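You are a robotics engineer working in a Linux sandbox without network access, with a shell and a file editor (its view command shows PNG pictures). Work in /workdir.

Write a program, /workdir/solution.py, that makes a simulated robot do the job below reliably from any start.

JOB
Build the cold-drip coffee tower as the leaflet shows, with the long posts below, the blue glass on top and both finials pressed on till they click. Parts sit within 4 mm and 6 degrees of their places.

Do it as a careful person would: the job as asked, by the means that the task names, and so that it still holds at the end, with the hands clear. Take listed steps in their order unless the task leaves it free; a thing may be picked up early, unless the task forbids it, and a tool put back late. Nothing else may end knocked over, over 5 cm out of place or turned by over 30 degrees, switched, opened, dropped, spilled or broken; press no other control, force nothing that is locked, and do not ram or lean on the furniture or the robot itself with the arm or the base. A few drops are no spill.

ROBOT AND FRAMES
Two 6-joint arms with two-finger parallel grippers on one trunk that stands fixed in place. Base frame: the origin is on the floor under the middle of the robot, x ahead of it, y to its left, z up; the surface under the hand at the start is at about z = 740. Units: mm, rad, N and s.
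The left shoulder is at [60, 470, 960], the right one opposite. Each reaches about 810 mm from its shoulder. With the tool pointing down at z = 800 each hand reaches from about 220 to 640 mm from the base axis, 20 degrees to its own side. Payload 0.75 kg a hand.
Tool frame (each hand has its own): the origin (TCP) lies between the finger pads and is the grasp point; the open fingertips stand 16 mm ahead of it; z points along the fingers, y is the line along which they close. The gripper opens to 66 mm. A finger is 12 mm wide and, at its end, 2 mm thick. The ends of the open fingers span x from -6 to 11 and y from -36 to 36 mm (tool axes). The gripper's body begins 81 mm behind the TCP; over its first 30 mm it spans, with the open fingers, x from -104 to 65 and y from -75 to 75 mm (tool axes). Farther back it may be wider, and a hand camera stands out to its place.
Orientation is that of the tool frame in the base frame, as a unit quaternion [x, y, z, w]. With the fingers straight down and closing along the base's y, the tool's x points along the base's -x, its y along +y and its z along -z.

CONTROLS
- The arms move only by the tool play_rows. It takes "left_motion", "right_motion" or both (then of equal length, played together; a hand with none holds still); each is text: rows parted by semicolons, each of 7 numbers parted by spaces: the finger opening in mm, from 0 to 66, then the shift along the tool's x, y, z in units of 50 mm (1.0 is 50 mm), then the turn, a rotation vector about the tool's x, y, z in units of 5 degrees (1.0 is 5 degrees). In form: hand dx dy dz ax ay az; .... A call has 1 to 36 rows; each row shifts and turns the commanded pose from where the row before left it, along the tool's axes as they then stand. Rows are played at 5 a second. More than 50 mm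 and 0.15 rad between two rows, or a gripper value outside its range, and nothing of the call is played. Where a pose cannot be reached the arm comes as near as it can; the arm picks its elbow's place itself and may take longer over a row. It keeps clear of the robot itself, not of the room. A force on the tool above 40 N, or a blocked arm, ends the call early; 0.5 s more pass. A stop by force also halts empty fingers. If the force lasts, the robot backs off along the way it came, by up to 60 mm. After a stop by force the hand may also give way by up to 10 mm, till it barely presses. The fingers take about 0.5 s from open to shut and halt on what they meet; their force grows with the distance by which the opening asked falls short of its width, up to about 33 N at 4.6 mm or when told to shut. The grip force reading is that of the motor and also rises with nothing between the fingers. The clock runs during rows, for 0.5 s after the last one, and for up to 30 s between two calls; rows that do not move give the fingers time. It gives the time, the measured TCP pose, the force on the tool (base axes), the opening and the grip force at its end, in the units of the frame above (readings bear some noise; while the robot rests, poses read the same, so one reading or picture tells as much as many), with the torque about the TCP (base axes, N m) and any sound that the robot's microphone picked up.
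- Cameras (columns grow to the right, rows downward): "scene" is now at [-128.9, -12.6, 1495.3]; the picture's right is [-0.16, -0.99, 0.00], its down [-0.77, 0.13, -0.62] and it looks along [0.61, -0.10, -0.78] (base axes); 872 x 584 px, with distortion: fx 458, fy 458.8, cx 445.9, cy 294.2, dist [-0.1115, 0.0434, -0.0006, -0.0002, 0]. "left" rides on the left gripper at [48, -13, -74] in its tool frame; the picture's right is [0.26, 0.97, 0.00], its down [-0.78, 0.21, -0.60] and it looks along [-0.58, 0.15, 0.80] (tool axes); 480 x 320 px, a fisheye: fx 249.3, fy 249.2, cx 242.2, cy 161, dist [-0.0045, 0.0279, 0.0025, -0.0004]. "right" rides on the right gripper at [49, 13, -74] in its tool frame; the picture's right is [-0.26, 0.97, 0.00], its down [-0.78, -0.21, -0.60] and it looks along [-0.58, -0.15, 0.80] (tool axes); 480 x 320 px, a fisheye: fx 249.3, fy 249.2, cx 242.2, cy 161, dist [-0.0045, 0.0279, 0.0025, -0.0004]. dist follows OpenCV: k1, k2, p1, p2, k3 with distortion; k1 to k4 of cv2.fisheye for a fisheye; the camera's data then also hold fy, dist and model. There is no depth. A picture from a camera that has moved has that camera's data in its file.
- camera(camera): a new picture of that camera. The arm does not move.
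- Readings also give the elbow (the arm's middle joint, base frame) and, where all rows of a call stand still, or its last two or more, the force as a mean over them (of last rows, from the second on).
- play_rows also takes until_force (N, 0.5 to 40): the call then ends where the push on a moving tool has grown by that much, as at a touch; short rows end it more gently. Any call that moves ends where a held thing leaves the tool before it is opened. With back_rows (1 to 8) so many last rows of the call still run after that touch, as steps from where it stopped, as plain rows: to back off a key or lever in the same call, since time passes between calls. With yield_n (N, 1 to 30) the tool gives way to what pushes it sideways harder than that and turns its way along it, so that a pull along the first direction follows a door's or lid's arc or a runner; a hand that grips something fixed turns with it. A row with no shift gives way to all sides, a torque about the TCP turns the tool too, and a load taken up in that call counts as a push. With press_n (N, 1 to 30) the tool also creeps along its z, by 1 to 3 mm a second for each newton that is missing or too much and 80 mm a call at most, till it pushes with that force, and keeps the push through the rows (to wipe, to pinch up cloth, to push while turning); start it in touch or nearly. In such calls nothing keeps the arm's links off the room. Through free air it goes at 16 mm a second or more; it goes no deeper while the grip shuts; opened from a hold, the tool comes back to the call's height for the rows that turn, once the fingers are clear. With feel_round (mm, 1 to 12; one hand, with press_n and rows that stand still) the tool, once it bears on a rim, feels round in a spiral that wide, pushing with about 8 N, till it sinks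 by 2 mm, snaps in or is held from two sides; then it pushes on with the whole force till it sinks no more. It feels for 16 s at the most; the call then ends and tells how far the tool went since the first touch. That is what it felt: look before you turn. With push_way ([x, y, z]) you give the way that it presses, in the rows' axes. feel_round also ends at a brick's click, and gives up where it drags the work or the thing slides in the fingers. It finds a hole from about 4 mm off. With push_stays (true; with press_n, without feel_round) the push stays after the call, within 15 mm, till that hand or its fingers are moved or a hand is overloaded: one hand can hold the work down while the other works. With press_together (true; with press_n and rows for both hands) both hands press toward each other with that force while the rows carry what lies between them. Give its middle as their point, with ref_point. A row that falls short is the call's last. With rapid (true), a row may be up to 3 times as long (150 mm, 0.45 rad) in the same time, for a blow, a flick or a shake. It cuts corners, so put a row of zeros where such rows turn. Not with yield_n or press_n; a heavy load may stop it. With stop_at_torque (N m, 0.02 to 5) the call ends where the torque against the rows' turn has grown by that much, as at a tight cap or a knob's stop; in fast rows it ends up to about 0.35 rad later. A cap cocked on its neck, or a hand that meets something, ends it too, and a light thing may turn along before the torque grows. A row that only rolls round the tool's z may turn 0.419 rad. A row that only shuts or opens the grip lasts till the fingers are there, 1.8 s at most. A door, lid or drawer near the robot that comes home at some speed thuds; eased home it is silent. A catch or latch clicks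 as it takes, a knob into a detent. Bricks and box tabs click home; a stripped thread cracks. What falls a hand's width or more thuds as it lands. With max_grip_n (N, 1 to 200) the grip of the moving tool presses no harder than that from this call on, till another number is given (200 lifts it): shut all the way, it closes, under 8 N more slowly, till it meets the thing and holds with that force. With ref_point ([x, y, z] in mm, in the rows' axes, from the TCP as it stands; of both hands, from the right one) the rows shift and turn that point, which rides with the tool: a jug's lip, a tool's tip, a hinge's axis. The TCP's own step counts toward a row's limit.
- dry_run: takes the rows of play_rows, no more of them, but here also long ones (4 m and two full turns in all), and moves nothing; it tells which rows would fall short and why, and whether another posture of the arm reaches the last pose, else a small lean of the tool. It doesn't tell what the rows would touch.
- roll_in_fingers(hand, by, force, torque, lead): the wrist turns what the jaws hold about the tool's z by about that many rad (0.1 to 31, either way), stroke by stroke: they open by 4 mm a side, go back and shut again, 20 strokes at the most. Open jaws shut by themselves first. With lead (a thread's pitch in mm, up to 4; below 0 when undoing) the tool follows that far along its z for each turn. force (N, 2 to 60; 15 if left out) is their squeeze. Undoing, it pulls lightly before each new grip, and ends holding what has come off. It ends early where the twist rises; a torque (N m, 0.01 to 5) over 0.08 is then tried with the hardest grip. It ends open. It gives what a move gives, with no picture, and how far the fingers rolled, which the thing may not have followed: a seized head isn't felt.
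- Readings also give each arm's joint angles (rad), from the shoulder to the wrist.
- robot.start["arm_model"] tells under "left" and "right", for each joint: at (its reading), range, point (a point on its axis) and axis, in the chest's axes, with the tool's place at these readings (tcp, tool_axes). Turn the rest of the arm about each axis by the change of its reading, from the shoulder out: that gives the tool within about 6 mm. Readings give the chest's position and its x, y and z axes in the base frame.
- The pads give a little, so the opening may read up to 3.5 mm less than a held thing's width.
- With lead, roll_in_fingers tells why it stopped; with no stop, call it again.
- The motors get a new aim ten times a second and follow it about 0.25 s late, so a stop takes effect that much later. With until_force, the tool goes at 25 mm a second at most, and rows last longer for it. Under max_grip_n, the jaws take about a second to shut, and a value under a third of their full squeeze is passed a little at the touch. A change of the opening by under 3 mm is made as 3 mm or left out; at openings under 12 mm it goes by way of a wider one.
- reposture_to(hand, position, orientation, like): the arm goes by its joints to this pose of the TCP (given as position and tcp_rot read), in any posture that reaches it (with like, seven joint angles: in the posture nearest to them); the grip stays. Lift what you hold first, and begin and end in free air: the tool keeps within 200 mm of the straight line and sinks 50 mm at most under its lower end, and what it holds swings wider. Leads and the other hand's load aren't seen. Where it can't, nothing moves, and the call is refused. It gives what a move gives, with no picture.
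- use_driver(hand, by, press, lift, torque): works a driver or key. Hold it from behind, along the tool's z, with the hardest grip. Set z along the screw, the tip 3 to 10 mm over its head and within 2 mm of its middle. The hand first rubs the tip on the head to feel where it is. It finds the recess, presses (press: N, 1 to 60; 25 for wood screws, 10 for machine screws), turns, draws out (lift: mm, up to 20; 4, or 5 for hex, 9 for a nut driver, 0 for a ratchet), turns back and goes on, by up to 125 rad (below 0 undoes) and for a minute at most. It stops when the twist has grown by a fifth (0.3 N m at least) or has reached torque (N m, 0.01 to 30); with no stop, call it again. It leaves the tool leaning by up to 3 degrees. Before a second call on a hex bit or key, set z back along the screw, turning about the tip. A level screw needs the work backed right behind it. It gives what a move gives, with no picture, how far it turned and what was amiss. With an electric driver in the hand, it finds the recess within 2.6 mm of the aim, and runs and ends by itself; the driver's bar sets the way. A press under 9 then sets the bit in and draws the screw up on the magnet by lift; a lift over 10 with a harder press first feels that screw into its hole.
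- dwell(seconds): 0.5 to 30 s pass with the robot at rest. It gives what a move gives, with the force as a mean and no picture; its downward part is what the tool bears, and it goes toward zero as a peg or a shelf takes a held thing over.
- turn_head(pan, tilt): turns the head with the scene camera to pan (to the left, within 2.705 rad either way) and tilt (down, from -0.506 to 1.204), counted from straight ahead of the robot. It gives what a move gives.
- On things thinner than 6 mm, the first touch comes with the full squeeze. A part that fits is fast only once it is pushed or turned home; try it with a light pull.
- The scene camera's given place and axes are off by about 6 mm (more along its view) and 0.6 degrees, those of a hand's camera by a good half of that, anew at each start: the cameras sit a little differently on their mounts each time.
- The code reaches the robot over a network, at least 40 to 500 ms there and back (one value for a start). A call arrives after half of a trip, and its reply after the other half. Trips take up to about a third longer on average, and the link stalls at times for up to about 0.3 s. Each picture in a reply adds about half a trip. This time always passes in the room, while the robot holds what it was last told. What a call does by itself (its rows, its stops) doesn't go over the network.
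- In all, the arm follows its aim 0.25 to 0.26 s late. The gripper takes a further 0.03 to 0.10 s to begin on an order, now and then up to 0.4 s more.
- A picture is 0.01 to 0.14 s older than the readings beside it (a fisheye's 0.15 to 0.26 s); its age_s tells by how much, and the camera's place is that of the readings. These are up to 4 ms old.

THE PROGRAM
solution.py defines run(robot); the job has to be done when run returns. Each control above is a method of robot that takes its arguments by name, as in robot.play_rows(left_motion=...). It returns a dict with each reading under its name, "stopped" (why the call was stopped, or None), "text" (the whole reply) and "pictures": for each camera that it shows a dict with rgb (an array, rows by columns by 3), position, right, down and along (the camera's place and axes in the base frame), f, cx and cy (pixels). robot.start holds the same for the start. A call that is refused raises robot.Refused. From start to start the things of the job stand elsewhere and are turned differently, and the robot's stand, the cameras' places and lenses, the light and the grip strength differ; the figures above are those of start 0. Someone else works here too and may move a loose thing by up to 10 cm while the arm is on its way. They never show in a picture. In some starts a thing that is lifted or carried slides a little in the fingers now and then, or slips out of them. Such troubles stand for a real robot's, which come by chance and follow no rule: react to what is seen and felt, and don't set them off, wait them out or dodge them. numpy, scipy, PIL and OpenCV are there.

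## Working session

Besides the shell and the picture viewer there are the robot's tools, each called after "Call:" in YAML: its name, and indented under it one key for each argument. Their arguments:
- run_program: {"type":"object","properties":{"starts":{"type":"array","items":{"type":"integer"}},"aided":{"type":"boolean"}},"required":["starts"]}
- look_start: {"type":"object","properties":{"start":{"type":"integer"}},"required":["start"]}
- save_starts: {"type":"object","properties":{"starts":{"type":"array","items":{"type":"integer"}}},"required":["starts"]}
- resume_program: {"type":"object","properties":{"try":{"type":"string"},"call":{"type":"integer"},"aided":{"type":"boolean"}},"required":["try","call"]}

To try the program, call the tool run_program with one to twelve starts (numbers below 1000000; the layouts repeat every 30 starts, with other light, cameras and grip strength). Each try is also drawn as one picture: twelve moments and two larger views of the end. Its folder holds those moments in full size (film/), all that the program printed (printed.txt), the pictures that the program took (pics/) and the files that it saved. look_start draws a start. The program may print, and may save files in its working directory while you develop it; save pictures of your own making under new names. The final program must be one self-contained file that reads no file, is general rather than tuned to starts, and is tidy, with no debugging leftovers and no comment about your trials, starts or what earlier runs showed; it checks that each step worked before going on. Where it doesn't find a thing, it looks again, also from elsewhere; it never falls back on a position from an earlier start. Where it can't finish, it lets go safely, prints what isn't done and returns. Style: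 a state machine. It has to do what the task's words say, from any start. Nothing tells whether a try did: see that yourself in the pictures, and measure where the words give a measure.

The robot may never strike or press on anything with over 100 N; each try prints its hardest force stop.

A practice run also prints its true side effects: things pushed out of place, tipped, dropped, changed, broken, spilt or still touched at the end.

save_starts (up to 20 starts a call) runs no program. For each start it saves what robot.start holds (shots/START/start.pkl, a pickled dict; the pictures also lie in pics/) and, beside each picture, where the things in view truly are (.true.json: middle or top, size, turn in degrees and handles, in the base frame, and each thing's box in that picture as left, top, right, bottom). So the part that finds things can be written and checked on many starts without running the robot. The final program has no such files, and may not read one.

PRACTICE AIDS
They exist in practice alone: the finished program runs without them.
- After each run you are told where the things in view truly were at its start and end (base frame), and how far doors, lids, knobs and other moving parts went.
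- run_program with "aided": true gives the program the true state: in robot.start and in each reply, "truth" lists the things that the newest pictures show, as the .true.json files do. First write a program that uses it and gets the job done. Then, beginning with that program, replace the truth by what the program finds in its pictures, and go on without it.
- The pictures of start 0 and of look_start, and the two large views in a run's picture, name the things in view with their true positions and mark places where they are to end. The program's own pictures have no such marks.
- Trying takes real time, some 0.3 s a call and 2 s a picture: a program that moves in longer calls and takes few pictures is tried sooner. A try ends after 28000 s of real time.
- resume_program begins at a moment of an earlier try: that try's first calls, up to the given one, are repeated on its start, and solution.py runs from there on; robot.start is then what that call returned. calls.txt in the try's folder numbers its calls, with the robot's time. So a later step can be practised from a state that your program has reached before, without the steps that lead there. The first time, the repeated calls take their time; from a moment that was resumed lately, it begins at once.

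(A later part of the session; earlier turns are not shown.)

```bash
cd /workdir && cat src/55_drive* && cat src/50_plan*
```

```text
# ---------------------------------------------------------------- moving

class Trouble(Exception):
    """A step went otherwise than planned."""


class Lag:
    """Learns by how much an arm's joints come to rest beside their aim.

    The unknowns: where the aim truly is (rows only move it), friction, its growth with a joint's load,
    sag under the arm's own weight, and the mass in the hand.
    """

    AIM, LOAD = slice(0, 6), slice(19, 20)
    SAG = np.array([0, 2.6, 2.5, 17, 5, 0]) / 1000       # rad per N m

    def __init__(self, arm):
        self.arm, self.belief = arm, Belief()
        self.belief.slot(np.zeros(6))
        for means, sigmas in (((2.3, 2, 2, 2, 3, 2.5), (1, 1.5, 1.5, 1.2, 1.2, 1.2)), ((1.5, 1.1, 7), (0.5, 0.6, 3)),
                              (1000 * self.SAG[1:5], (0.6, 0.6, 4, 5)), ((0,), (0,))):
            slot = self.belief.slot(np.array(sigmas) / 1000)
            self.belief.mean[slot] = np.array(means) / 1000
        self.doubt_aim([2, 2, 9, 0.015, 0.015, 0.005])

    def doubt_aim(self, sigmas):
        self.belief.loosen(self.AIM, sigmas, lever(self.arm.read_pose.p))

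    def load(self, kilograms):
        self.belief.forget(self.LOAD)
        self.belief.mean[self.LOAD] = kilograms
        self.belief.loosen(self.LOAD, [kilograms / 2])

    def rates(self, q, way):
        """How the joints' rest depends on the unknowns; way tells for each joint which way it last moved."""
        tool, points, axes = self.arm.ideal(q)
        masses = ((0.79, 0.33 * points[1] + 0.67 * points[2], 2), (0.85, 0.3 * points[2] + 0.7 * points[3], 3),
                  (0.7, (points[3] + tool.p) / 2, 6), (1.0, tool.p, 6))
        *links, load = (9.81e-3 * mass * (np.cross(UP, point - points) * axes).sum(1) * (np.arange(6) < joints)
                        for mass, point, joints in masses)
        weight = sum(links)
        return np.c_[self.undo(q) @ lever(-tool.p), -np.diag(way), -np.diag(way * np.abs(weight))[:, 1:4],
                     np.diag(weight)[:, 1:5], load * self.SAG]

    def undo(self, q):
        """The turns of the joints that give the tool a small twist."""
        return np.linalg.pinv(self.arm.jacobian(q) * TURN_LEVER[:, None], rcond=0.02) * TURN_LEVER

    def aim_for(self, q, way):
        return self.arm.ideal(q - self.rates(q, way) @ self.belief.mean)[0]

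    def learn(self, q, way, travel):
        """Takes in how the arm missed q; gives the move that puts the aim as reckoned onto the true one."""
        belief, rates, miss = self.belief, self.rates(q, way), np.clip(self.arm.q - q, -0.04, 0.04)
        scatter = self.undo(q) * anyhow(0.6, 0.0015)
        noise = 0.0017 + 0.001 * min(1, travel / 300) + 0.01 * (np.abs(way) < 1) + 0.05 * (abs(q[4]) < 0.2)
        noise = np.diag(noise ** 2) + scatter @ scatter.T
        surprise = miss @ np.linalg.solve(rates @ belief.cov @ rates.T + noise, miss)
        self.doubt_aim(anyhow(0.1, 0.0002) * np.clip(surprise - 18, 1, 12))
        gain = belief.cov @ rates.T @ np.linalg.inv(rates @ belief.cov @ rates.T + noise)
        belief.mean += gain @ miss
        belief.cov -= gain @ rates @ belief.cov
        correction, belief.mean[self.AIM] = Pose().nudged(belief.mean[self.AIM]), 0
        return correction


class Servo:
    """Plays joint paths of one arm, leading each joint by what holds it back."""

    def __init__(self, robot, world, arm):
        self.robot, self.world, self.arm = robot, world, arm
        self.aim, self.lag, self.way = arm.read_pose, Lag(arm), np.zeros(6)
        self.grip = arm.opening
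        self.heard = ""

    def send(self, poses, **options):
        """Plays commanded poses."""
        for first in range(0, len(poses), 36):
            rows = []
            for pose in poses[first:first + 36]:
                step = self.aim.inverse() * pose
                row = np.clip(self.grip, 0, WIDE), *step.p / 50, *turn_vector(step.R) / (5 * DEGREE)
                rows.append(" ".join(f"{value:.4f}" for value in row))
                self.aim = pose
            reply = self.robot.play_rows(**{self.arm.name + "_motion": ";".join(rows)}, **options)
            self.world.read(reply, self.arm)
            self.heard += str(reply.get("heard") or "")
            halt = reply.get("stopped") or next((key for key in reply if "out of reach" in key), None)
            if halt:
                self.aim, self.way = self.arm.read_pose, np.zeros(6)
                self.lag.doubt_aim(anyhow(8, 0.02))
                raise Trouble(f"the {self.arm.name} arm stopped: {halt}")

    def follow(self, postures, stride=40.0, learn=True, still=1, **options):
        """Goes through the postures, easing in and out; stride gives the millimetres a row, maybe by posture."""
        path = [self.arm.q]
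        for q in postures:
            path.extend(np.linspace(path[-1], q, 2 + int(np.abs(q - path[-1]).max() / 0.03))[1:])
        path = np.array(path)
        tools = [self.arm.ideal(q)[0] for q in path]
        stride = np.array([stride(q) for q in path[1:]]) if callable(stride) else stride
        steps = np.abs([a.twist_to(b) for a, b in zip(tools, tools[1:])])
        rows = np.r_[0, np.cumsum(np.max([np.linalg.norm(steps[:, :3], axis=1) / stride,
                                          np.linalg.norm(steps[:, 3:], axis=1) / np.minimum(stride / 250, 0.13),
                                          np.abs(np.diff(path, axis=0)).max(1) / 0.2], 0) + 1e-9)]
        pace = np.ones(int(rows[-1] + 1.9) + (rows[-1] > 4))
        pace[[0, -1]] = 0.5
        poses, last = [], path[0]
        for mark in np.cumsum(pace) / pace.sum() * rows[-1]:
            q = np.array([np.interp(mark, rows, joint) for joint in path.T])
            self.way = np.clip(self.way + (q - last) / 0.0008, -1, 1)
            poses.append(self.lag.aim_for(q, self.way))
            last = q
        self.send(within_limits(self.aim, poses) + poses[-1:] * still, **options)
        if learn:
            self.aim = self.lag.learn(last, self.way, span(path[0], last)) * self.aim

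    def line(self, *targets, **options):
        """Takes the tool along straight lines through the target poses."""
        postures, pose = [self.arm.q], self.arm.pose
        for target in targets:
            twist = pose.twist_to(target)
            for t in np.linspace(0, 1, 2 + int(length(twist[:3]) / 8 + length(twist[3:]) / 0.05))[1:]:
                postures.append(self.arm.joints(pose.nudged(t * twist), postures[-1]))
                if postures[-1] is None:
                    raise Trouble(f"the {self.arm.name} arm cannot reach along its way")
            pose = target
        self.follow(postures[1:], **options)

    def push(self, target, newtons):
        """Keeps the tool at the target while it bears straight down with about this force."""
        q = self.arm.joints(target, self.arm.q)
        if q is None:
            raise Trouble(f"the {self.arm.name} arm cannot reach where it is to push")
        torques = -self.arm.jacobian(q)[2] * newtons / 1000
        self.way = np.clip(torques / 0.5, -1, 1)
        goal = self.arm.ideal(q - self.lag.rates(q, self.way) @ self.lag.belief.mean + Lag.SAG * torques)[0]
        self.send([self.aim.nudged(self.aim.twist_to(goal) * k / 4) for k in range(1, 5)] + [goal])

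    def fingers(self, opening, **options):
        self.grip = opening
        self.send([self.aim] * 2, **options)


def within_limits(start, poses):
    """The poses with others put between them where one row could not bridge the gap."""
    result = []
    for pose in poses:
        twist = start.twist_to(pose)
        count = 1 + int(max(length(twist[:3]) / 49, length(twist[3:]) / 0.147))
        result += [start.nudged(twist * k / count) for k in range(1, count)] + [pose]
        start = pose
    return result

# ---------------------------------------------------------------- planning

RELAY = 5.0          # what an extra stop on the table counts for, in units of strain
APPROACH = 55.0      # how far from a part the hand first stops to look
HOVER = 22.0         # how far above the first possible touch a carried part first stops
SIGHT = unit(np.array([-0.40, -0.08, 0.91]))      # where the right hand's camera sees past the open fingers


Stance = namedtuple("Stance", "cost spin postures")
Outlook = namedtuple("Outlook", "gone added")             # parts that will have left, and points that will be taken
Plan = namedtuple("Plan", "cost part arm hold stop")      # stop: a resting place on the way, or None


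class Style:
    """How a kind of part is handled.

    height and width tell where the pads take it, opening how wide they come, play how far to the side
    it may be off as it enters its seat, and lift how far it has to rise to be free of a peg or a seat.
    """

    def __init__(self, height, width, opening, play, pitch=20, slant=0, mass=0.03, lift=42):
        self.height, self.width, self.opening, self.play, self.lift = height, width, opening, play, lift
        self.pitch, self.slant, self.mass = pitch * DEGREE, slant * DEGREE, mass


STYLES = {
    "carafe": Style(38, 60, WIDE, 1.3, pitch=30, slant=50, mass=0.12),
    "long post": Style(84, 19, 36, 1.6, pitch=30),
    "short post": Style(54, 19, 36, 1.9, pitch=30),
    "bridge": Style(12.5, 28, 44, 1.8, pitch=15),
    "amber glass": Style(46, 55, WIDE, 2.2, pitch=30, slant=50, mass=0.12),
    "blue glass": Style(60, 58, WIDE, 2.2, pitch=30, slant=50, mass=0.12),
    "filter": Style(62, 13, 32, 2.5, lift=70),
    "finial": Style(18, 21, 40, 1.6),
    "lid": Style(26, 17, 36, 1.9),
}


class Hold:
    """A way to hold a part: the tool's pose in the part's frame, and how much it is to be avoided."""

    def __init__(self, style, point, yaw, pitch, width=None, cost=0.0, shy=0.0):
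        axes = heading(yaw, pitch)
        self.tool = Pose(np.asarray(point) - axes @ (PAD + shy * UP), axes)
        self.width = width or style.width
        self.opening = min(WIDE, style.opening - style.width + self.width)
        self.cost = cost + ((pitch - style.pitch) / 0.55) ** 2
        self.back = -axes.T @ heading(yaw, max(pitch, style.slant))[:, 2]

    def beside(self, tool, back=0.0, rise=0.0):
        """The tool's pose drawn back along its way of approach, and raised."""
        return tool.shifted(back * tool.R @ self.back + rise * UP)


def holds_of(kind):
    style = STYLES[kind]
    if kind != "bridge":
        return [Hold(style, (0, 0, style.height), 0, pitch) for pitch in np.r_[0:50:10, 45:86:5] * DEGREE]
    holds = []
    for pitch in np.arange(0, 46, 15) * DEGREE:
        for flip in (0, np.pi):
            holds.append(Hold(style, (50, 0, style.height), flip, pitch))
            for angle in np.array([50, 90, 130]) * DEGREE:
                point = 29.7 * np.cos(angle), 29.7 * np.sin(angle), style.height
                holds.append(Hold(style, point, angle + flip + np.pi / 2, pitch, 11.8, 1.5 + 3 * pitch))
    return holds


def fallen_holds_of(kind):
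    """Holds for a part that lies on its side or on its head; a thin one is taken with the very tips of the fingers."""
    style = STYLES[kind]
    height, width = (9.7, 59) if kind == "lid" else (style.height, style.width)
    return [Hold(style, (0, 0, height if pitch < 100 else min(height, SHAPES[kind].middle[2])), 0, pitch * DEGREE,
                 width, shy=max(0, 12.5 - width / 2)) for pitch in np.r_[40:100:5, 100:150:10]]


HOLDS = {kind: holds_of(kind) for kind in STYLES}
FALLEN_HOLDS = {kind: fallen_holds_of(kind) for kind in STYLES if kind in BALANCE}


def spins_of(kind):
    """The turns about its own axis that leave a part looking the same."""
    return [Pose(R=about_z(a)) for a in np.arange(0, 360, 180 if kind == "bridge" else 6) * DEGREE]


def lift_of(part):
    """How far a part is raised straight up when it is taken."""
    return 25.0 if part.carrier is None else STYLES[part.kind].lift


def strain(q):
    """How awkward a posture is: wrist rolled far or nearly straight, elbow nearly straight or folded, shoulder low."""
    excess = np.maximum(0, [(1.0 - q[2]) / 0.3, (q[2] - 2.7) / 0.15, (q[1] - 1.1) / 0.07,
                            (0.45 - abs(q[4])) / 0.2, (0.25 - abs(q[4])) / 0.05])
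    return (q[3] / 1.1) ** 2 + (q[5] / 1.7) ** 2 + 0.5 * (q[4] < 0) + excess @ excess


def unhandiness(pose, arm):
    """What it counts for that a part is left leaning, and with its top pointing away from the arm."""
    return 20 * pose.lean - 6 * pose.R[:2, 2] @ unit((arm.shoulder - pose.p)[:2])


def span(a, b):
    """Roughly how many millimetres the hand travels between two postures."""
    return np.linalg.norm((np.asarray(b) - a) * (600, 600, 450, 200, 220, 100), axis=-1)


def from_deck(points):
    return np.linalg.norm(np.maximum(points[:, [0, 2]] - (DECK_FRONT, DECK_TOP), 0), axis=1)


def grow_way(start, goal, free, random):
    """Grows a tree of free steps from either end until they meet; gives the way without its detours, or None."""
    trees = [[(start, None)], [(goal, None)]]
    for attempt in range(700):
        target = start + random.random() * (goal - start) + random.normal(size=6) * (0.3, 0.35, 0.35, 0.3, 0.3, 0.3)
        target, tips = np.clip(target - (0, 0.25, 0, 0, 0, 0), *LIMITS), []
        for tree, steps in zip(trees[::1 - 2 * (attempt % 2)], (2, 99)):
            node = tree[span(target, [q for q, _ in tree]).argmin()]
            for _ in range(steps):
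                far = span(node[0], target)
                q = node[0] + (target - node[0]) * min(1, 45 / max(far, 1))
                if far < 1 or not free(node[0], q):
                    break
                node = q, node
                tree.append(node)
            tips.append(node)
            target = node[0]
        if span(tips[0][0], tips[1][0]) < 1:
            halves = [[], []]
            for half, node in zip(halves, tips[::1 - 2 * (attempt % 2)]):
                while node:
                    half.append(node[0])
                    node = node[1]
            rest, way = halves[0][::-1][1:] + halves[1][1:], [start]
            while rest:
                index = next((i for i in range(len(rest) - 1, 0, -1) if free(way[-1], rest[i])), 0)
                way, rest = way + [rest[index]], rest[index + 1:]
            return way
    return None


class Room:
    """The free space around one arm as things stand."""

    def __init__(self, world, arm, touched=None, other=None, outlook=None):
        """touched: a part that the fingers may touch; other: balls of the other arm, if not where it is now."""
        self.arm = arm
        outlook = outlook or Outlook([], np.zeros((0, 3)))
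        skins = {part: part.pose.out(part.shape.skin) for part in world.parts
                 if part.known and part is not arm.held and part not in outlook.gone}
        fixed = [world.backdrop, outlook.added]
        self.things = cKDTree(np.vstack(fixed + list(skins.values())))
        self.untouched = cKDTree(np.vstack(fixed + [skin for part, skin in skins.items() if part is not touched]))
        partner = world.other(arm)
        self.other = partner.balls(partner.q, partner.opening) if other is None else other
        self.floor = world.floor
        self.load = np.zeros((0, 3))
        if arm.held:
            skin = arm.held.shape.skin
            self.load = arm.held.local.out(skin[::1 + len(skin) // 60])

    def clearance(self, q, opening, loaded=False):
        """By how much the nearest piece of the arm, and of its load if asked, is farther from harm than it must be."""
        balls = self.arm.balls(q, opening)
        links, hand = len(LINK_RADII), len(LINK_RADII) + len(HAND_BALLS)
        if loaded and len(self.load):
            balls = np.vstack([balls, np.c_[self.arm.tool(q).out(self.load), np.full(len(self.load), 3)]])
        centres, radii = balls[:, :3], balls[:, 3]
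        x, y, z = centres.T
        gaps = np.r_[self.things.query(centres[:hand], distance_upper_bound=130)[0] - 8,
                     self.untouched.query(centres[hand:], distance_upper_bound=100)[0] - 2]
        ground = np.where(y > 570, TABLE + 180, np.where(y < -670, TABLE + 100, self.floor))
        gaps[3:] = np.minimum(gaps, z - ground - 6 * (np.arange(len(z)) < hand))[3:]
        gaps = np.minimum(gaps, from_deck(centres) - 10)
        column = np.hypot(np.hypot(x - 60, np.abs(y) - 470), np.maximum(z - 950, 0)) - 85
        gaps[links:] = np.minimum(gaps, column)[links:]
        for others, first in ((self.other, 0), (balls[:3], links)):
            apart = np.linalg.norm(centres[first:, None] - others[:, :3], axis=2) - others[:, 3]
            gaps[first:] = np.minimum(gaps[first:], apart.min(1, initial=999) - 15)
        return float((gaps - radii).min())

    def allowed(self, q, opening):
        """Whether the robot's own guard, which goes by the readings, lets the hand come this near the deck."""
        stand, offsets = self.arm.errors()
        balls = self.arm.balls(q - offsets, opening)[len(LINK_RADII):]
        return (from_deck(stand.into(balls[:, :3])) - balls[:, 3]).min() > 8

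    def raised(self, q, rise):
        """The posture with the hand higher, and drawn in as far as the reach demands."""
        pose = self.arm.tool(q)
        inward = unit((self.arm.shoulder - pose.p) * (1, 1, 0))
        for draw in (0, 0.3, 0.6, 1):
            result = self.arm.joints(pose.shifted(rise * (UP + draw * inward)), q)
            if result is not None and result[2] > min(q[2], 0.7):
                return result
        return q

    def route(self, goal, opening, random):
        """Postures by which to reach the goal, or None; near either end the margin may be as small as it is there."""
        start = self.arm.q
        ends = [(q, self.clearance(q, opening, True)) for q in (start, goal)]

        def free(a, b):
            for t in sorted(np.linspace(0, 1, 2 + int(span(a, b) / (8 + margin)))[1:], key=lambda t: abs(t - 0.6)):
                q = a + t * (b - a)
                if self.clearance(q, opening, True) < min(margin, *(gap - 2 + 0.15 * span(q, end) for end, gap in ends)):
                    return False
            return True

        for margin in (20, 12, 6):
            for first, last in sorted(product((0, 50, 110, 190), repeat=2), key=sum):
                way = [start, self.raised(start, first), self.raised(goal, last), goal]
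                if all(free(a, b) for a, b in zip(way, way[1:])):
                    return way[1:]
            way = grow_way(start, goal, free, random)
            if way:
                return way[1:]
        return None

    def stance(self, pose, kind, hold, tool, offsets):
        """The best turn of a part about its axis for the tool to be at it, and at each (back, rise) from there.

        tool is the tool's pose in the part's frame. Returns a Stance, or None.
        """
        options = []
        for spin in spins_of(kind):
            askew = abs((pose * spin * tool).R[2, 1])
            if askew < 0.7 and (q := self.arm.joints(pose * spin * tool)) is not None:
                options.append((strain(q) + 12 * askew ** 2, 12 * askew ** 2, spin, q))
        best = None
        for cost, extra, spin, q in sorted(options, key=lambda option: option[0]):
            if best and cost > best.cost:
                break
            postures = [q] + [self.arm.joints(hold.beside(pose * spin * tool, *offset), q) for offset in offsets]
            if any(p is None or p[4] * q[4] < 0 or abs(p[4]) < 0.08 for p in postures):
                continue
            gaps = [self.clearance(p, hold.opening) for p in postures]
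            cost = extra + max(map(strain, postures)) + (max(0, 20 - min(gaps[1:])) / 14) ** 2 + 4 * max(0, -min(gaps))
            if min(gaps) > -4 and (not best or cost < best.cost) and self.allowed(q, hold.opening):
                best = Stance(cost, spin, postures)
        return best


class Planner:
    """Chooses arms, holds, resting places and viewpoints."""

    def __init__(self, world):
        self.world = world
        self.failures = Counter()        # by part, arm and hold; what fails again and again is avoided

    def room(self, arm, part, outlook=None):
        """The room of an arm that handles a part, supposing that the other arm makes way."""
        return Room(self.world, arm, part, np.zeros((0, 4)), outlook)

    def taking(self, room, part, hold):
        return room.stance(part.pose, part.kind, hold, hold.tool, ((APPROACH, 0), (25, 0), (0, lift_of(part))))

    def setting(self, room, part, hold, place, entry, tool=None):
        return room.stance(place, part.kind, hold, tool or hold.tool, ((0, entry + HOVER), (25, 0), (APPROACH, 0)))

    def costs(self, part, holds, stance_of, outlook):
        """For each arm and hold that has a stance its cost, the cheapest first."""
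        rooms = [self.room(arm, part, outlook) for arm in self.world.arms]
        found = [((room.arm, hold), stance.cost + hold.cost / 2 + max(0, self.failures[part, room.arm, hold] - 1))
                 for room in rooms for hold in holds[part.kind] if (stance := stance_of(room, hold))]
        return dict(sorted(found, key=lambda entry: entry[1]))

    def takings(self, part, outlook=None):
        holds = FALLEN_HOLDS if part.kind in BALANCE and part.pose.lean > TOPPLED else HOLDS
        return self.costs(part, holds, lambda room, hold: self.taking(room, part, hold), outlook)

    def settings(self, part, seat, entry, outlook=None):
        return self.costs(part, HOLDS, lambda room, hold: self.setting(room, part, hold, seat, entry), outlook)

    def transfer(self, part, takings, settings):
        """The cheapest way to bring a part to a seat, or None.

        Where no hold suits both ends, the part is first set down on the table, to be taken anew.
        """
        plans = [Plan(takings[key] + settings[key], part, *key, None) for key in takings if key in settings]
        if min((plan.cost for plan in plans), default=99) > RELAY + min(settings.values(), default=0):
            plans.append(self.shunt(part, takings, settings) or self.turn_over(part, takings))
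        return min(filter(None, plans), key=lambda plan: plan.cost, default=None)

    def shunt(self, part, takings, settings, outlook=None, shun=None):
        """The best way to set a part down where it can then be taken for its seat, or None."""
        if not takings or not settings:
            return None
        plans = []
        rooms = [{arm: self.room(arm, part, when) for arm in self.world.arms} for when in (None, outlook)]
        for spot in self.resting_places(part, [next(iter(table))[0] for table in (takings, settings)], shun=shun):
            ends = []
            for table, room in zip((takings, settings), rooms):
                options = ((table[arm, hold] + hold.cost / 2 + found.cost, arm, hold) for arm, hold in table
                           if (found := self.setting(room[arm], part, hold, spot, 0)))
                ends.append(min(islice(options, 3), key=lambda end: end[0], default=None))
            if all(ends):
                plans.append(Plan(RELAY + 0.5 * ends[0][0] + ends[1][0], part, *ends[0][1:], spot))
        return min(plans, key=lambda plan: plan.cost, default=None)

    def turn_over(self, part, takings):
        """The best way to lay a fallen part down anew, more upright or with its top towards the arm, or None."""
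        plans = []
        for arm in self.world.arms * (part.pose.lean > TOPPLED):
            room, holds = self.room(arm, part), [hold for taker, hold in takings if taker is arm]
            for spot, hold in product(self.lying_places(part, arm) if holds else [], holds):
                if stance := self.setting(room, part, hold, spot, 0):
                    cost = takings[arm, hold] + stance.cost + unhandiness(spot, arm)
                    plans.append(Plan(2 * RELAY + cost, part, arm, hold, spot))
        return min(plans, key=lambda plan: plan.cost, default=None)

    def way_down(self, part, arm, hold):
        """The best resting place for a part as it is held, or None."""
        room = self.room(arm, part)
        options = [(stance.cost + unhandiness(spot, arm), spot)
                   for spot in self.resting_places(part, [arm]) + self.lying_places(part, arm)
                   if (stance := self.setting(room, part, hold, spot, 0, part.local.inverse()))]
        return min(options, key=lambda option: option[0], default=(0, None))[1]

    def unblock(self, part, loose):
        """The best way to move aside a neighbour that keeps the hands from a part, or None."""
        plans, now = [], min(self.takings(part).values(), default=99)
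        for other in loose:
            if other is not part and other.kind in STYLES and length((other.pose.p - part.pose.p)[:2]) < 200:
                later = min(self.takings(part, Outlook([other], np.zeros((0, 3)))).values(), default=99)
                takings = self.takings(other) if later < now - 2 * RELAY else {}
                plan = self.shunt(other, takings, takings, shun=part)
                if plan:
                    plans.append(plan._replace(cost=plan.cost + later))
        return min(plans, key=lambda plan: plan.cost, default=None)

    def lying_places(self, part, arm):
        """Free places for a part on its side; the lid is let go aslant, and drops onto its plug."""
        leans = [lean for lean in leans_of(part.kind) if lean < 3] + [TOPPLED + 0.02] * (part.kind == "lid")
        return self.resting_places(part, [arm], [rest for lean in leans for rest in tilted(part.kind, lean, 12)])

    def resting_places(self, part, arms, rests=None, shun=None):
        """A few free places on the table that suit the arms, well away from a part that is to be shunned."""
        world, spots = self.world, self.world.bare_table
        others = cKDTree(np.vstack([world.backdrop] + [other.pose.out(other.shape.skin) for other in world.parts
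                                                       if other.known and other is not part])[:, :2])
        table, places = cKDTree(spots), []
        rests = standing(part.kind)[::6] if rests is None else rests
        for rest in rests:
            points = spots[:, None] + rest.out(part.shape.skin[:: 1 + len(part.shape.skin) // 40]) * (1, 1, 0)
            gaps = others.query(points[..., :2])[0].min(1)
            costs = (np.maximum(0, 85 - gaps) / 25) ** 2 + 99 * ((gaps < 28) | (table.query(points)[0].max(1) > 25))
            if shun:
                costs += 99 * (np.linalg.norm(spots - shun.pose.p, axis=1) < 200)
            costs += 2 * np.mean([((np.linalg.norm((spots - arm.shoulder)[:, :2], axis=1) - 500) / 120) ** 2
                                  for arm in arms], 0)
            for _ in range(5 if len(rests) == 1 else 2):
                best = costs.argmin()
                if costs[best] < 99:
                    places.append(rest.shifted(spots[best] - TABLE * UP))
                costs[np.linalg.norm(spots - spots[best], axis=1) < 60] = 99
        return places

    def viewpoints(self, room, points, distance, pitch, across=None, margin=20):
        """Costs and postures for the arm's camera to see the points, the best first; across is another line of sight."""
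        arm, middle, options = room.arm, np.mean(points, 0), []
        for swing in np.arange(-75, 76, 15) * DEGREE:
            for lean in np.arange(-20, 61, 10) * DEGREE:
                axes = heading(arm.bearing(middle) + swing, lean)
                sight = axes @ (SIGHT * (1, arm.side, 1))
                for far in distance * np.array([1, 1.25, 1.55, 2, 2.6]):
                    q = arm.joints(Pose(middle - far * sight - axes @ arm.camera.mount.p, axes))
                    if q is not None and abs(q[3]) < 1.45:
                        cost = 0.4 * strain(q) + ((lean - pitch) / 0.35) ** 2 + 3 * (far / distance - 1)
                        if across is not None:
                            cost += 4 * (unit(sight[:2]) @ unit(across[:2])) ** 2
                        options.append((cost, q, middle - far * sight))
        found = []
        things = [(part.shape, part.pose) for part in self.world.parts
                  if part.known and not part.doubted and part.carrier not in self.world.arms]
        for cost, q, eye in sorted(options, key=lambda option: option[0]):
            if len(found) >= 5 and cost > min(c for c, _ in found) or len(found) > 40:
                break
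            if room.clearance(q, WIDE) > margin:
                far = np.linalg.norm(points - eye, axis=1)
                hidden = screened(eye, points, room.other) | (cast_all(things, eye, unit(points - eye))[0] < far - 25)
                found.append((cost + 10 * hidden.mean(), q))
        return sorted(found, key=lambda option: option[0])
```

```bash
cd /workdir && cat src/60_job.py
```

```text
# ---------------------------------------------------------------- the tower

Step = namedtuple("Step", "kind height entry")      # entry: how far above its seat the part may first touch
LOWER = PLATE + LONG                                # undersides of the bridges, above the table
UPPER = LOWER + BRIDGE + SHORT
STEPS = [Step("carafe", PLATE, 7),
         *[Step("long post", PLATE, PIN)] * 2,
         Step("bridge", LOWER, LONG_TENON),
         Step("amber glass", LOWER + BRIDGE - FOOT, FOOT),
         Step("filter", LOWER + BRIDGE - FOOT + 3.8, 55),
         *[Step("short post", LOWER + BRIDGE, LONG_TENON - BRIDGE)] * 2,
         Step("bridge", UPPER, SHORT_TENON),
         *[Step("finial", UPPER + BRIDGE, SHORT_TENON - BRIDGE)] * 2,
         Step("blue glass", UPPER + BRIDGE - FOOT, FOOT),
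         Step("lid", UPPER + BRIDGE - FOOT + 72.6, 8)]
PAIRED = ("long post", "short post", "finial")


class Tower:
    """The parts that stand on the base, in the leaflet's order, and the seat of the next one."""

    def __init__(self, base):
        self.base, self.built, self.clicked = base, [], set()

    @property
    def step(self):
        return STEPS[len(self.built)]

    @property
    def kind(self):
        return self.step.kind

    def open_sides(self):
        if self.kind not in PAIRED:
            return [0]
        return [side for side in (-1, 1) if not any(part.kind == self.kind and part.local.p[0] * side > 0
                                                    for part in self.built)]

    def place(self, side):
        """The next part's place by the leaflet, in the base's frame."""
        return Pose((side * SPAN, 0, self.step.height))

    def seats(self, part, side):
        """Whether the part sits in the next place."""
        return (part.kind == self.kind and part.carrier is self.base and not part.doubted
                and part.local.lean < (2.2 if part.kind == "carafe" else 5) * DEGREE
                and np.hypot(*offset_of(part, part.local, self.place(side))) < 3.5)

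    def fast(self, part):
        return part.kind != "finial" or part in self.clicked

    def admit(self, part):
        """Counts a part as built if it is home in an open place."""
        home = self.fast(part) and any(self.seats(part, side) for side in self.open_sides())
        self.built += [part] * home
        return home

    def outlook(self, kind, loose):
        """How things will stand when the last part of a kind has its turn, with its seat and entry."""
        kinds = [step.kind for step in STEPS]
        last = max(number for number, other in enumerate(kinds) if other == kind)
        poses = [self.base.pose * Pose((SPAN * (other in PAIRED) * (-1) ** number, 0, height))
                 for number, (other, height, _) in enumerate(STEPS)]
        added = [poses[number].out(SHAPES[kinds[number]].skin) for number in range(len(self.built), last)]
        gone = [part for part in loose if part.kind in STYLES and part.kind not in kinds[last:]]
        return Outlook(gone, np.vstack(added + [np.zeros((0, 3))])), poses[last], STEPS[last].entry

    def seat(self, side):
        """The next part's pose that suits the parts below it, as they stand."""
        seat = self.place(side)
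        posts = sorted([part for part in self.built if "post" in part.kind and part.kind != self.kind][-2:],
                       key=lambda part: part.local.p[0])
        tips = [part.local.out(part.shape.high * UP) for part in posts]
        if self.kind == "bridge":
            seat.p[:2], span = (tips[0] + tips[1])[:2] / 2, tips[1] - tips[0]
            seat.R = about_z(np.arctan2(span[1], span[0]))
        elif self.kind in ("short post", "finial"):
            seat.p[:2] = tips[side > 0][:2]
        elif tips:
            seat.p[:2] = [part for part in self.built if part.kind not in PAIRED][-1].local.p[:2]
        return self.base.pose * seat


def offset_of(part, pose, seat):
    """How far a part at this pose lies beside the seat and above it, at its worse hole or its rim's highest point."""
    if part.kind != "bridge":
        return length((pose.p - seat.p)[:2]), pose.p[2] - seat.p[2] + part.shape.high[0] * (seat.inverse() * pose).lean
    holes = np.array([[-SPAN, 0, 0], [SPAN, 0, 0]])
    misses = pose.out(holes) - seat.out(holes * np.sign(pose.R[:, 0] @ seat.R[:, 0]))
    return np.linalg.norm(misses[:, :2], axis=1).max(), misses[:, 2].max()


# ---------------------------------------------------------------- the job

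IN_HAND = np.array([1.5, 0.4, 1.5, 0.015, 0.05, 0.015])      # how a part may settle in the fingers
SEATED = np.array([0.8, 0.8, 1.5, 0.012, 0.012, 0.006])      # how a part may settle on its seat
COCKED = np.array([1.2, 1.2, 1.5, 0.05, 0.05, 0.006])        # how the carafe may hang on its ring
SLID = np.array([6, 0.5, 6, 0.04, 0.2, 0.04])                # how a part may slide in the fingers
CLICK = "snap"                                                # what the microphone makes of a finial going home
STRADDLE = 8.5                                                # the opening at which both fingers bear on a finial's top
SETBACKS = 14                                                 # troubles and stops with one part before giving up

Visit = namedtuple("Visit", "part spot sight")


class Job:
    """The state machine: each state is a method that does its work and returns the next state."""

    def __init__(self, robot):
        self.robot = robot
        self.world = World(robot.start)
        self.planner = Planner(self.world)
        self.tower = Tower(self.world.base)
        self.servos = {arm: Servo(robot, self.world, arm) for arm in self.world.arms}
        self.part = self.arm = self.hold = self.stop = self.spin = self.side = None
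        self.busy = []               # the postures that the holding arm takes at the part's goal
        self.setbacks, self.tries, self.retried = 0, 0, False
        self.shares = {}             # what each camera's last close look has found
        self.searched = []           # the visits paid in search of missing parts

    def run(self):
        state = self.survey
        while state:
            try:
                state = state()
            except (Trouble, self.robot.Refused) as trouble:
                print("trouble:", trouble)
                self.setbacks += 1
                state = self.give_up if self.setbacks > SETBACKS else self.recover

    # ------------------------------------------------------------ states

    def survey(self):
        """Finds the parts with the head's camera, then lets each hand find its own true place among them."""
        world = self.world
        self.robot.turn_head(pan=-0.1, tilt=0.88)
        self.park(*world.arms)
        view = self.snap(world.head)
        for part in world.missing:
            world.find(part, view, world.head, 0, fallen=False)
            part.doubted = not part.known
        world.fit(view, world.head)
        world.map_table(view)
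        for part in world.parts:
            if part.known and not part.carrier and world.beyond.query(part.pose.p)[0] < 10:
                part.forget()
        for arm in world.arms:
            self.calibrate(arm)
            self.park(arm)
        return self.take_stock

    def take_stock(self):
        """Checks that the loose parts are where they were."""
        if len(self.tower.built) == len(STEPS):
            return self.finish
        if self.setbacks > SETBACKS:
            return self.give_up
        if any(map(self.tower.admit, self.loose())):
            return self.take_stock
        self.scan(self.world.head)
        if self.world.missing:
            return self.comb
        self.searched = []
        return self.regain if self.arm and self.arm.held else self.look_ahead

    def comb(self):
        """Looks for a missing part with a hand's camera: where it seems to be, where it was, then all round."""
        world, part = self.world, self.world.missing[0]
        done = [visit for visit in self.searched if visit.part is part]
        grid = table_grid((240, 430, 620), np.arange(-500, 500, 180)).reshape(-1, 3)
        spots = [(spot, 1) for spot in (part.trace, *sorted(grid, key=lambda spot: length(spot - part.trace)))]
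        for spot, limit in ([(part.middle, 3)] if part.known else []) + spots:
            sights = [visit.sight for visit in done if length(visit.spot - spot) < 45]
            if len(sights) < limit and len(done) < len(spots) + 8:
                break
        else:
            self.searched, self.setbacks = [], self.setbacks + SETBACKS // 2
            raise Trouble(f"cannot find the {part.kind}")
        points = spot + min(part.shape.reach, 40) * np.array([(0.5, 0, 0), (-0.5, 0, 0), (0, 0.5, 0), (0, -0.5, 0)])
        aim = points, 200 if limit > 1 else 250, len(sights) * 15 * DEGREE, sights[-1] if sights else None
        arm = self.viewer(*aim)
        if self.view_from(arm, *aim):
            self.scan(arm.camera)
        self.searched.append(Visit(part, spot, spot - arm.camera.pose.p))
        if not part.known and len(done) < 2:
            self.park(*world.arms)
        return self.take_stock

    def look_ahead(self):
        """Moves aside a part that the growing tower would bar from the hands."""
        planner, tower, loose = self.planner, self.tower, self.loose()
        for part in loose:
            near = length((part.pose.p - tower.base.pose.p)[:2]) < 260
            if near and part.kind in STYLES and part.carrier is not tower.base:
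                outlook, seat, entry = tower.outlook(part.kind, loose)
                later = min(planner.takings(part, outlook).values(), default=99)
                takings, plan = planner.takings(part) if later > RELAY else {}, None
                if min(takings.values(), default=99) < later - RELAY:
                    plan = planner.shunt(part, takings, planner.settings(part, seat, entry, outlook), outlook)
                elif later == 99:
                    plan = planner.unblock(part, loose)
                if plan:
                    return self.begin(plan)
        return self.choose

    def choose(self):
        """Picks the part, arm and hold for the next step; of two seats the harder one comes first."""
        planner, tower, options = self.planner, self.tower, []
        parts = [part for part in self.loose() if part.kind == tower.kind]
        takings = {part: planner.takings(part) for part in [part for part in parts if part.carrier is tower.base] or parts}
        for side in tower.open_sides():
            settings = planner.settings(next(iter(takings)), tower.seat(side), tower.step.entry)
            plans = [plan for part in takings if (plan := planner.transfer(part, takings[part], settings))]
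            if plans:
                options.append((min(settings.values()), min(plans, key=lambda plan: plan.cost), side))
        if options:
            return self.begin(*max(options, key=lambda option: option[0])[1:])
        for part in takings:
            if plan := planner.unblock(part, self.loose()):
                return self.begin(plan)
        raise Trouble(f"no way to bring the {tower.kind} to its seat")

    def begin(self, plan, side=None):
        _, self.part, self.arm, self.hold, self.stop = plan
        self.side, self.spin, self.tries, self.retried = side, None, 0, False
        return self.approach

    def approach(self):
        """Brings the open fingers round the part, looking at it on the way."""
        part, arm, hold, servo = self.part, self.arm, self.hold, self.servos[self.arm]
        stance = self.planner.taking(self.planner.room(arm, part), part, hold)
        self.travel(arm, stance.postures[1], hold.opening, stance.postures)
        for back in (25, 0):
            believed = part.pose
            if self.find_near(part, arm.camera, leeway(part)) < AGREES:
                part.doubt()
            if part.doubted or (np.abs(believed.twist_to(part.pose)) > anyhow(12, 0.25)).any():
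                raise Trouble(f"the {part.kind} is not where it was")
            target = hold.beside(part.pose * stance.spin * hold.tool, back)
            servo.line(target, stride=14)
        if length(target.p - arm.pose.p) > 1.5:
            servo.line(target, stride=5)
        return self.grasp

    def grasp(self):
        """Shuts the fingers, lifts the part straight up and sees how it lies in them."""
        part, arm, servo = self.part, self.arm, self.servos[self.arm]
        servo.fingers(0)
        if not self.holding():
            part.doubt()
            raise Trouble(f"the fingers missed the {part.kind}")
        if part.carrier:
            part.carrier.loosen(on_table(1, 0.01))
        rise = lift_of(part)
        part.put(centred(arm.pose.inverse() * part.pose, arm.pad, part.kind), IN_HAND, arm)
        arm.held, servo.heard = part, ""
        servo.lag.load(STYLES[part.kind].mass)
        servo.line(arm.pose.shifted(rise * UP), stride=9)
        self.watch(arm)
        return self.carry

    def carry(self):
        """Brings the part above its seat, with the other hand's camera watching from the side."""
        part, arm, observer = self.part, self.arm, self.world.other(self.arm)
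        stance = self.stance()
        if not stance:
            raise Trouble(f"the {part.kind} cannot be set down as it is held")
        self.spin, self.busy = stance.spin, stance.postures
        eye = (arm.tool(self.busy[0]) * arm.camera.local).p
        posted = not self.stop and self.post(observer, eye)
        posted &= not self.travel(arm, self.busy[1], 0, self.busy)
        part.loosen(IN_HAND)
        if not self.stop and not posted:
            self.post(observer, eye)
        return self.set_down if self.stop else self.align

    def set_down(self):
        """Stands the part on the table."""
        for height in (6, -1):
            self.watch(self.arm)
            self.servos[self.arm].line(self.tool_at(height), stride=7, learn=height > 0)
        self.let_go(Pose(self.stop.p + (self.part.pose.p - self.stop.p) * (1, 1, 0), (self.stop * self.spin).R),
                    on_table(2, 0.02), None)
        if self.stop.lean > TOPPLED:
            self.part.doubt()
        self.setbacks += 1
        return self.take_stock

    def align(self):
        """Lowers the part to just above the first touch, until it is true to its seat."""
        servo, hover = self.servos[self.arm], self.entry() + 7
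        self.watch(*self.world.arms)
        self.check_base()
        for way in [[hover]] + 3 * [[hover + 14, hover]]:
            servo.line(*map(self.tool_at, way), stride=6, still=2)
            self.watch(*self.world.arms)
            if self.offset()[0] < STYLES[self.part.kind].play:
                break
        return self.insert

    def insert(self):
        """Tries the part a little way into its seat, and if it goes, all the way."""
        stages = [(self.entry() - 8, self.entry() - 3)] * (self.entry() > 10)
        for height, enough in stages + [(-1.3, 3.0)]:
< truncated lines 306-349 >
...t if self.tower.fast(part) or self.tries == 6 else self.tamp

    def inspect(self):
        """Checks with the hands' cameras that the part is home."""
        part, shares = self.part, []
        for arm in (self.arm, self.world.other(self.arm)):
            shares.append(self.find_near(part, arm.camera, ASTRAY))
            if shares[-1] > 0.7 and self.tower.seats(part, self.side):
                break
        if max(shares) < AGREES:
            part.doubt()
        if not self.tower.admit(part):
            raise Trouble(f"the {part.kind} is not home")
        self.setbacks = 0
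        return self.take_stock

    def recover(self):
        """Works out what has become of the part in hand, and brings the hand clear to go on from there."""
        part, arm = self.part, self.arm
        if not arm:
            return self.take_stock if all(arm.calibrated for arm in self.world.arms) else self.survey
        servo = self.servos[arm]
        self.planner.failures[part, arm, self.hold] += 1
        if arm.held and self.holding():
            beside, above = self.offset() if self.spin else (99, 0)
            if beside < 30 and above < self.entry() + HOVER - 5:
                servo.line(arm.pose.shifted((self.entry() + HOVER - above) * UP), stride=6, learn=False)
            self.jostle()
            self.find_near(part, arm.camera, SLID)
            return self.take_stock
        if arm.held:
            part.forget()
            arm.held = None
            servo.lag.load(0)
        servo.fingers(max(self.hold.opening, arm.opening))
        self.arm = None
        if part.doubted or Room(self.world, arm).clearance(arm.q, arm.opening) < 15:
            servo.line(self.hold.beside(arm.pose, 40), stride=10)
            self.scan(arm.camera)
        self.check_tower()
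        return self.take_stock

    def regain(self):
        """Tries again with the part that is still held; if that has failed before, by way of the table."""
        if self.stop or self.retried or not self.stance():
            self.stop = self.planner.way_down(self.part, self.arm, self.hold) or self.stop
        self.retried = True
        return self.carry

    def finish(self):
        """Clears the hands away and makes sure that the tower still stands."""
        self.park(*self.world.arms)
        self.check_tower()
        self.park(*self.world.arms)
        print("the tower is built")

    def give_up(self):
        """Sets down what is held, clears the hands away and tells what is left undone."""
        for attempt in (self.put_away, *(partial(self.park, arm) for arm in self.world.arms)):
            try:
                attempt()
            except (Trouble, self.robot.Refused) as trouble:
                print("trouble:", trouble)
        print("not done:", ", ".join(step.kind for step in STEPS[len(self.tower.built):]) or "parking the arms")

    def put_away(self):
        if self.arm and self.arm.held and self.holding():
            self.stop = self.planner.way_down(self.part, self.arm, self.hold)
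            if self.stop:
                self.carry()
                self.set_down()

    # ------------------------------------------------------------ looking

    def snap(self, camera):
        return self.world.open_view(camera, self.robot.camera(camera=camera.name)["pictures"][camera.name])

    def look(self, camera):
        view = self.snap(camera)
        return view, self.world.fit(view, camera)

    def calibrate(self, arm):
        """Lets a hand's camera see the parts from several places, which tells where the arm's joints truly stand."""
        near, agreed = np.array([260, -200.0 * arm.side, TABLE]), 0
        centre = self.world.base.pose.p if self.world.base.known else self.world.base.trace
        for target, distance, pitch in 2 * ((near + (170, 0, 0), 330, 0), (near, 240, 0), (centre, 220, 40)):
            if agreed < 3 and self.view_from(arm, target[None], distance, pitch * DEGREE):
                shares = [share for body, share in self.look(arm.camera)[1].items() if body.slot]
                agreed += np.median(shares or [0]) > SURE
        if agreed < 2:
            raise Trouble(f"the {arm.name} hand's camera does not see the parts where the head's does")
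        arm.calibrated = True

    def scan(self, camera):
        """Searches a picture for the loose parts that are missing, or that it does not show well where they should be."""
        world = self.world
        view, shares = self.look(camera)
        for part in self.loose():
            if part.carrier not in world.arms and (part in world.missing or shares.get(part, 1) < SURE):
                before = shares.get(part, 0)
                share = self.search(part, view, camera, before)
                if part.known and camera is not world.head and share > SURE and clear_in(view, part):
                    part.doubted = False
                elif part in shares and before < 0.25 and share == before and camera is not world.head:
                    part.forget()
                if share > before and len(world.group(part)) > 1:
                    shares.update(world.fit(view, camera, world.group(part)))

    def search(self, part, view, camera, share):
        """Searches a view for a part: round its believed pose, in its seat and all over; tells the best share."""
        world, tower = self.world, self.tower
        if part.known and 0 < share < SURE:
            share = world.seek(part, view, camera, share, leeway(part))
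        if part.known and not part.doubted:
            if share > SURE:
                return share
            before = part.middle
            found = world.find(part, view, camera, share, fallen=False)
            if found > share or share < 0.25:
                part.doubted, part.trace = True, np.r_[before[:2], TABLE]
            return found
        if not part.known and part.kind == tower.kind and world.base.known:
            for side in tower.open_sides():
                part.put(tower.place(side), SEATED, world.base)
                if (found := world.seek(part, view, camera, 0, ASTRAY)) > SURE:
                    return found
            part.anchor = part.carrier = None
        if part.carrier and share > SURE:
            return share
        return world.find(part, view, camera, share, fallen=True)

    def find_near(self, part, camera, sigmas):
        """Looks at a part, and if it does not show well, round about it; tells the share of its outline found."""
        view, self.shares[camera] = self.look(camera)
        share = self.shares[camera].get(part, 0)
        if part in self.shares[camera] and share < SURE:
            share = self.world.seek(part, view, camera, share, sigmas)
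        if not part.carrier and part.pose.lean > TOPPLED:
            share = self.world.find(part, view, camera, share, fallen=True)
        return share

    def check_base(self):
        """Makes sure that the hands' last pictures showed the base where it is believed to be."""
        base = self.world.base
        if not self.tower.built and max(shares.get(base, 0) for shares in self.shares.values()) < SURE:
            base.doubt()
            raise Trouble("the base is not where it was")

    def check_tower(self):
        """Makes sure that the built parts are still there, from near by if the head's camera does not show one well."""
        built, shares = self.tower.built, self.look(self.world.head)[1]
        for number, part in enumerate(built):
            if shares.get(part, 1) < AGREES and part.kind != "filter":
                arm = self.viewer(*(aim := (part.middle[None], 200, 35 * DEGREE)))
                gone = self.view_from(arm, *aim) and self.find_near(part, arm.camera, ASTRAY) < 0.25
                if gone and part in self.shares[arm.camera]:
                    del built[number:]
                    part.forget()
                    raise Trouble(f"the {part.kind} is no longer on the tower")

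    def watch(self, *arms):
        """Looks at the held part, the holding hand first."""
        shares = [self.find_near(self.part, arm.camera, SLID) for arm in sorted(arms, key=lambda arm: not arm.held)]
        if not self.holding():
            raise Trouble(f"the {self.part.kind} has left the fingers")
        if max(shares) < AGREES:
            raise Trouble(f"the {self.part.kind} is not seen in the fingers")

    def viewer(self, *aim):
        """The free arm that has the best viewpoint."""
        return min((arm for arm in self.world.arms if not arm.held), key=lambda arm: min(
            (cost for cost, _ in self.planner.viewpoints(self.planner.room(arm, None), *aim)), default=99))

    def view_from(self, arm, points, distance, pitch, across=None, busy=()):
        """Takes the arm to where its camera sees the points, clear of the busy postures of the other arm."""
        other = self.world.other(arm)
        for balls in (np.vstack([other.balls(q, WIDE) for q in (other.q, *busy)]), None):
            for _, goal in self.planner.viewpoints(Room(self.world, arm, other=balls), points, distance, pitch, across)[:3]:
                if self.go(arm, goal, WIDE):
                    return True
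            if busy:
                break
            self.park(other)
        return False

    def post(self, observer, eye):
        """Sets the other hand to watch the joint that is being made, across the line of sight from an eye."""
        seat, wide = self.goal().shifted(self.entry() * UP), self.part.kind == "bridge"
        points = seat.out([(x, 0, z) for z in (-5, 15) for x in ((-SPAN, SPAN) if wide else (0,))])
        return self.view_from(observer, points, 190 if wide else 150, 35 * DEGREE, seat.p - eye, self.busy)

    # ------------------------------------------------------------ moving

    def go(self, arm, goal, opening):
        """Takes the arm to a posture if there is a free way, slowly where it is narrow."""
        room = Room(self.world, arm)
        width = arm.opening if arm.held else max(opening, arm.opening)
        way = room.route(goal, width, self.world.random)
        if way:
            self.servos[arm].grip = opening
            self.servos[arm].follow(way, lambda q: np.clip(8 + room.clearance(q, width, True), 14, 45), still=2)
        return bool(way)

    def travel(self, arm, goal, opening, busy=()):
        """Takes the arm to a posture; tells whether the other arm had to make way, for it or for the busy postures."""
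        other = self.world.other(arm)
        mine, theirs = np.vstack([arm.balls(q, WIDE) for q in (goal, *busy)]), other.balls(other.q, other.opening)
        apart = np.linalg.norm(mine[:, None, :3] - theirs[:, :3], axis=2) - mine[:, 3:] - theirs[:, 3]
        if apart.min() > 22 and self.go(arm, goal, opening):
            return False
        self.park(other)
        if not self.go(arm, goal, opening):
            raise Trouble(f"no free way for the {arm.name} arm")
        return True

    def park(self, *arms):
        for arm in arms:
            point = np.array([230, -520.0 * arm.side, 1020])
            goal = arm.joints(Pose(point, heading(arm.bearing(point), 0)))
            if np.abs(goal - arm.q).max() > 0.1 and not self.go(arm, goal, 0 if arm.held else WIDE):
                raise Trouble(f"no free way back for the {arm.name} arm")

    def sink(self, height, enough):
        """Lowers the held part towards a height above its seat; tells whether it has come low enough."""
        self.servos[self.arm].line(self.tool_at(height), stride=5, learn=False, still=2)
        self.jostle()
        self.watch(*self.world.arms)
        return self.offset()[1] < enough

    def bear_down(self, touch, forces):
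        """Pushes down from the touch with one force after another until there is a click or the hand slides away."""
        arm, servo, drift = self.arm, self.servos[self.arm], np.zeros(3)
        try:
            for newtons in forces:
                if CLICK in servo.heard or length(touch.p - arm.pose.p) > 4.5:
                    break
                servo.push(touch.shifted(-drift), newtons)
                drift += 0.6 * (arm.pose.p - touch.p) * (1, 1, 0)
            servo.push(arm.pose, 0)
        except Trouble as trouble:
            print("trouble:", trouble)
        self.jostle()
        if CLICK in servo.heard:
            self.tower.clicked.add(self.part)

    def let_go(self, pose, sigmas, carrier):
        """Opens the fingers and draws the hand back from the part, which is then believed at this pose."""
        arm, servo = self.arm, self.servos[self.arm]
        servo.fingers(self.hold.opening)
        arm.held = None
        servo.lag.load(0)
        self.part.put(pose, sigmas, carrier)
        servo.line(self.hold.beside(arm.pose, APPROACH), stride=14, still=2)

    # ------------------------------------------------------------ reckoning

    def loose(self):
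        return [part for part in self.world.parts if part not in self.tower.built]

    def goal(self):
        return self.stop or self.tower.seat(self.side)

    def entry(self):
        return 0.0 if self.stop else self.tower.step.entry

    def stance(self):
        """How the arm would stand with the held part at its goal."""
        return self.planner.setting(self.planner.room(self.arm, self.part), self.part, self.hold, self.goal(),
                                    self.entry(), self.part.local.inverse())

    def tool_at(self, height):
        """The tool's pose that has the held part this far above its goal."""
        return (self.goal() * self.spin * self.part.local.inverse()).shifted(height * UP)

    def offset(self):
        return offset_of(self.part, self.part.pose, self.goal())

    def holding(self):
        return -8 < self.arm.opening - self.hold.width < 4

    def jostle(self):
        """Allows for what a touch may have done to the held part and to the tower."""
        self.part.loosen(IN_HAND * 0.7)
        self.world.base.loosen(on_table(0.3, 0.002))
        for part in self.tower.built:
            part.loosen(SEATED * (0.2, 0.2, 0, 0.2, 0.2, 0.2))


def leeway(part):
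    """By how much a part may be off from where it is believed to rest."""
    return on_table(6, 0.15) + ASTRAY * (part.carrier is not None or part.pose.lean > 0.03)


def clear_in(view, part):
    """Whether a view shows a part from near enough to be sure of it."""
    return view.shows(view.pixels(part.middle), 20) and length(part.middle - view.pose.p) < 300 + 2 * part.shape.reach


def centred(pose, pad, kind):
    """A part's pose in the tool frame once the fingers have drawn it square between them."""
    axes = pose.R[:, [2, 0] if kind == "bridge" else [2]].T
    twist = np.zeros(6)
    for axis in axes:
        if abs(axis[1]) < 0.2:
            twist[3:] -= axis[1] * unit(np.cross(axis, (0, 1, 0)))
    pose = Pose(pad).nudged(twist) * Pose(-pad) * pose
    return pose if kind == "bridge" else pose.shifted((0, pad[1] - pose.p[1], 0))


def run(robot):
    Job(robot).run()
```

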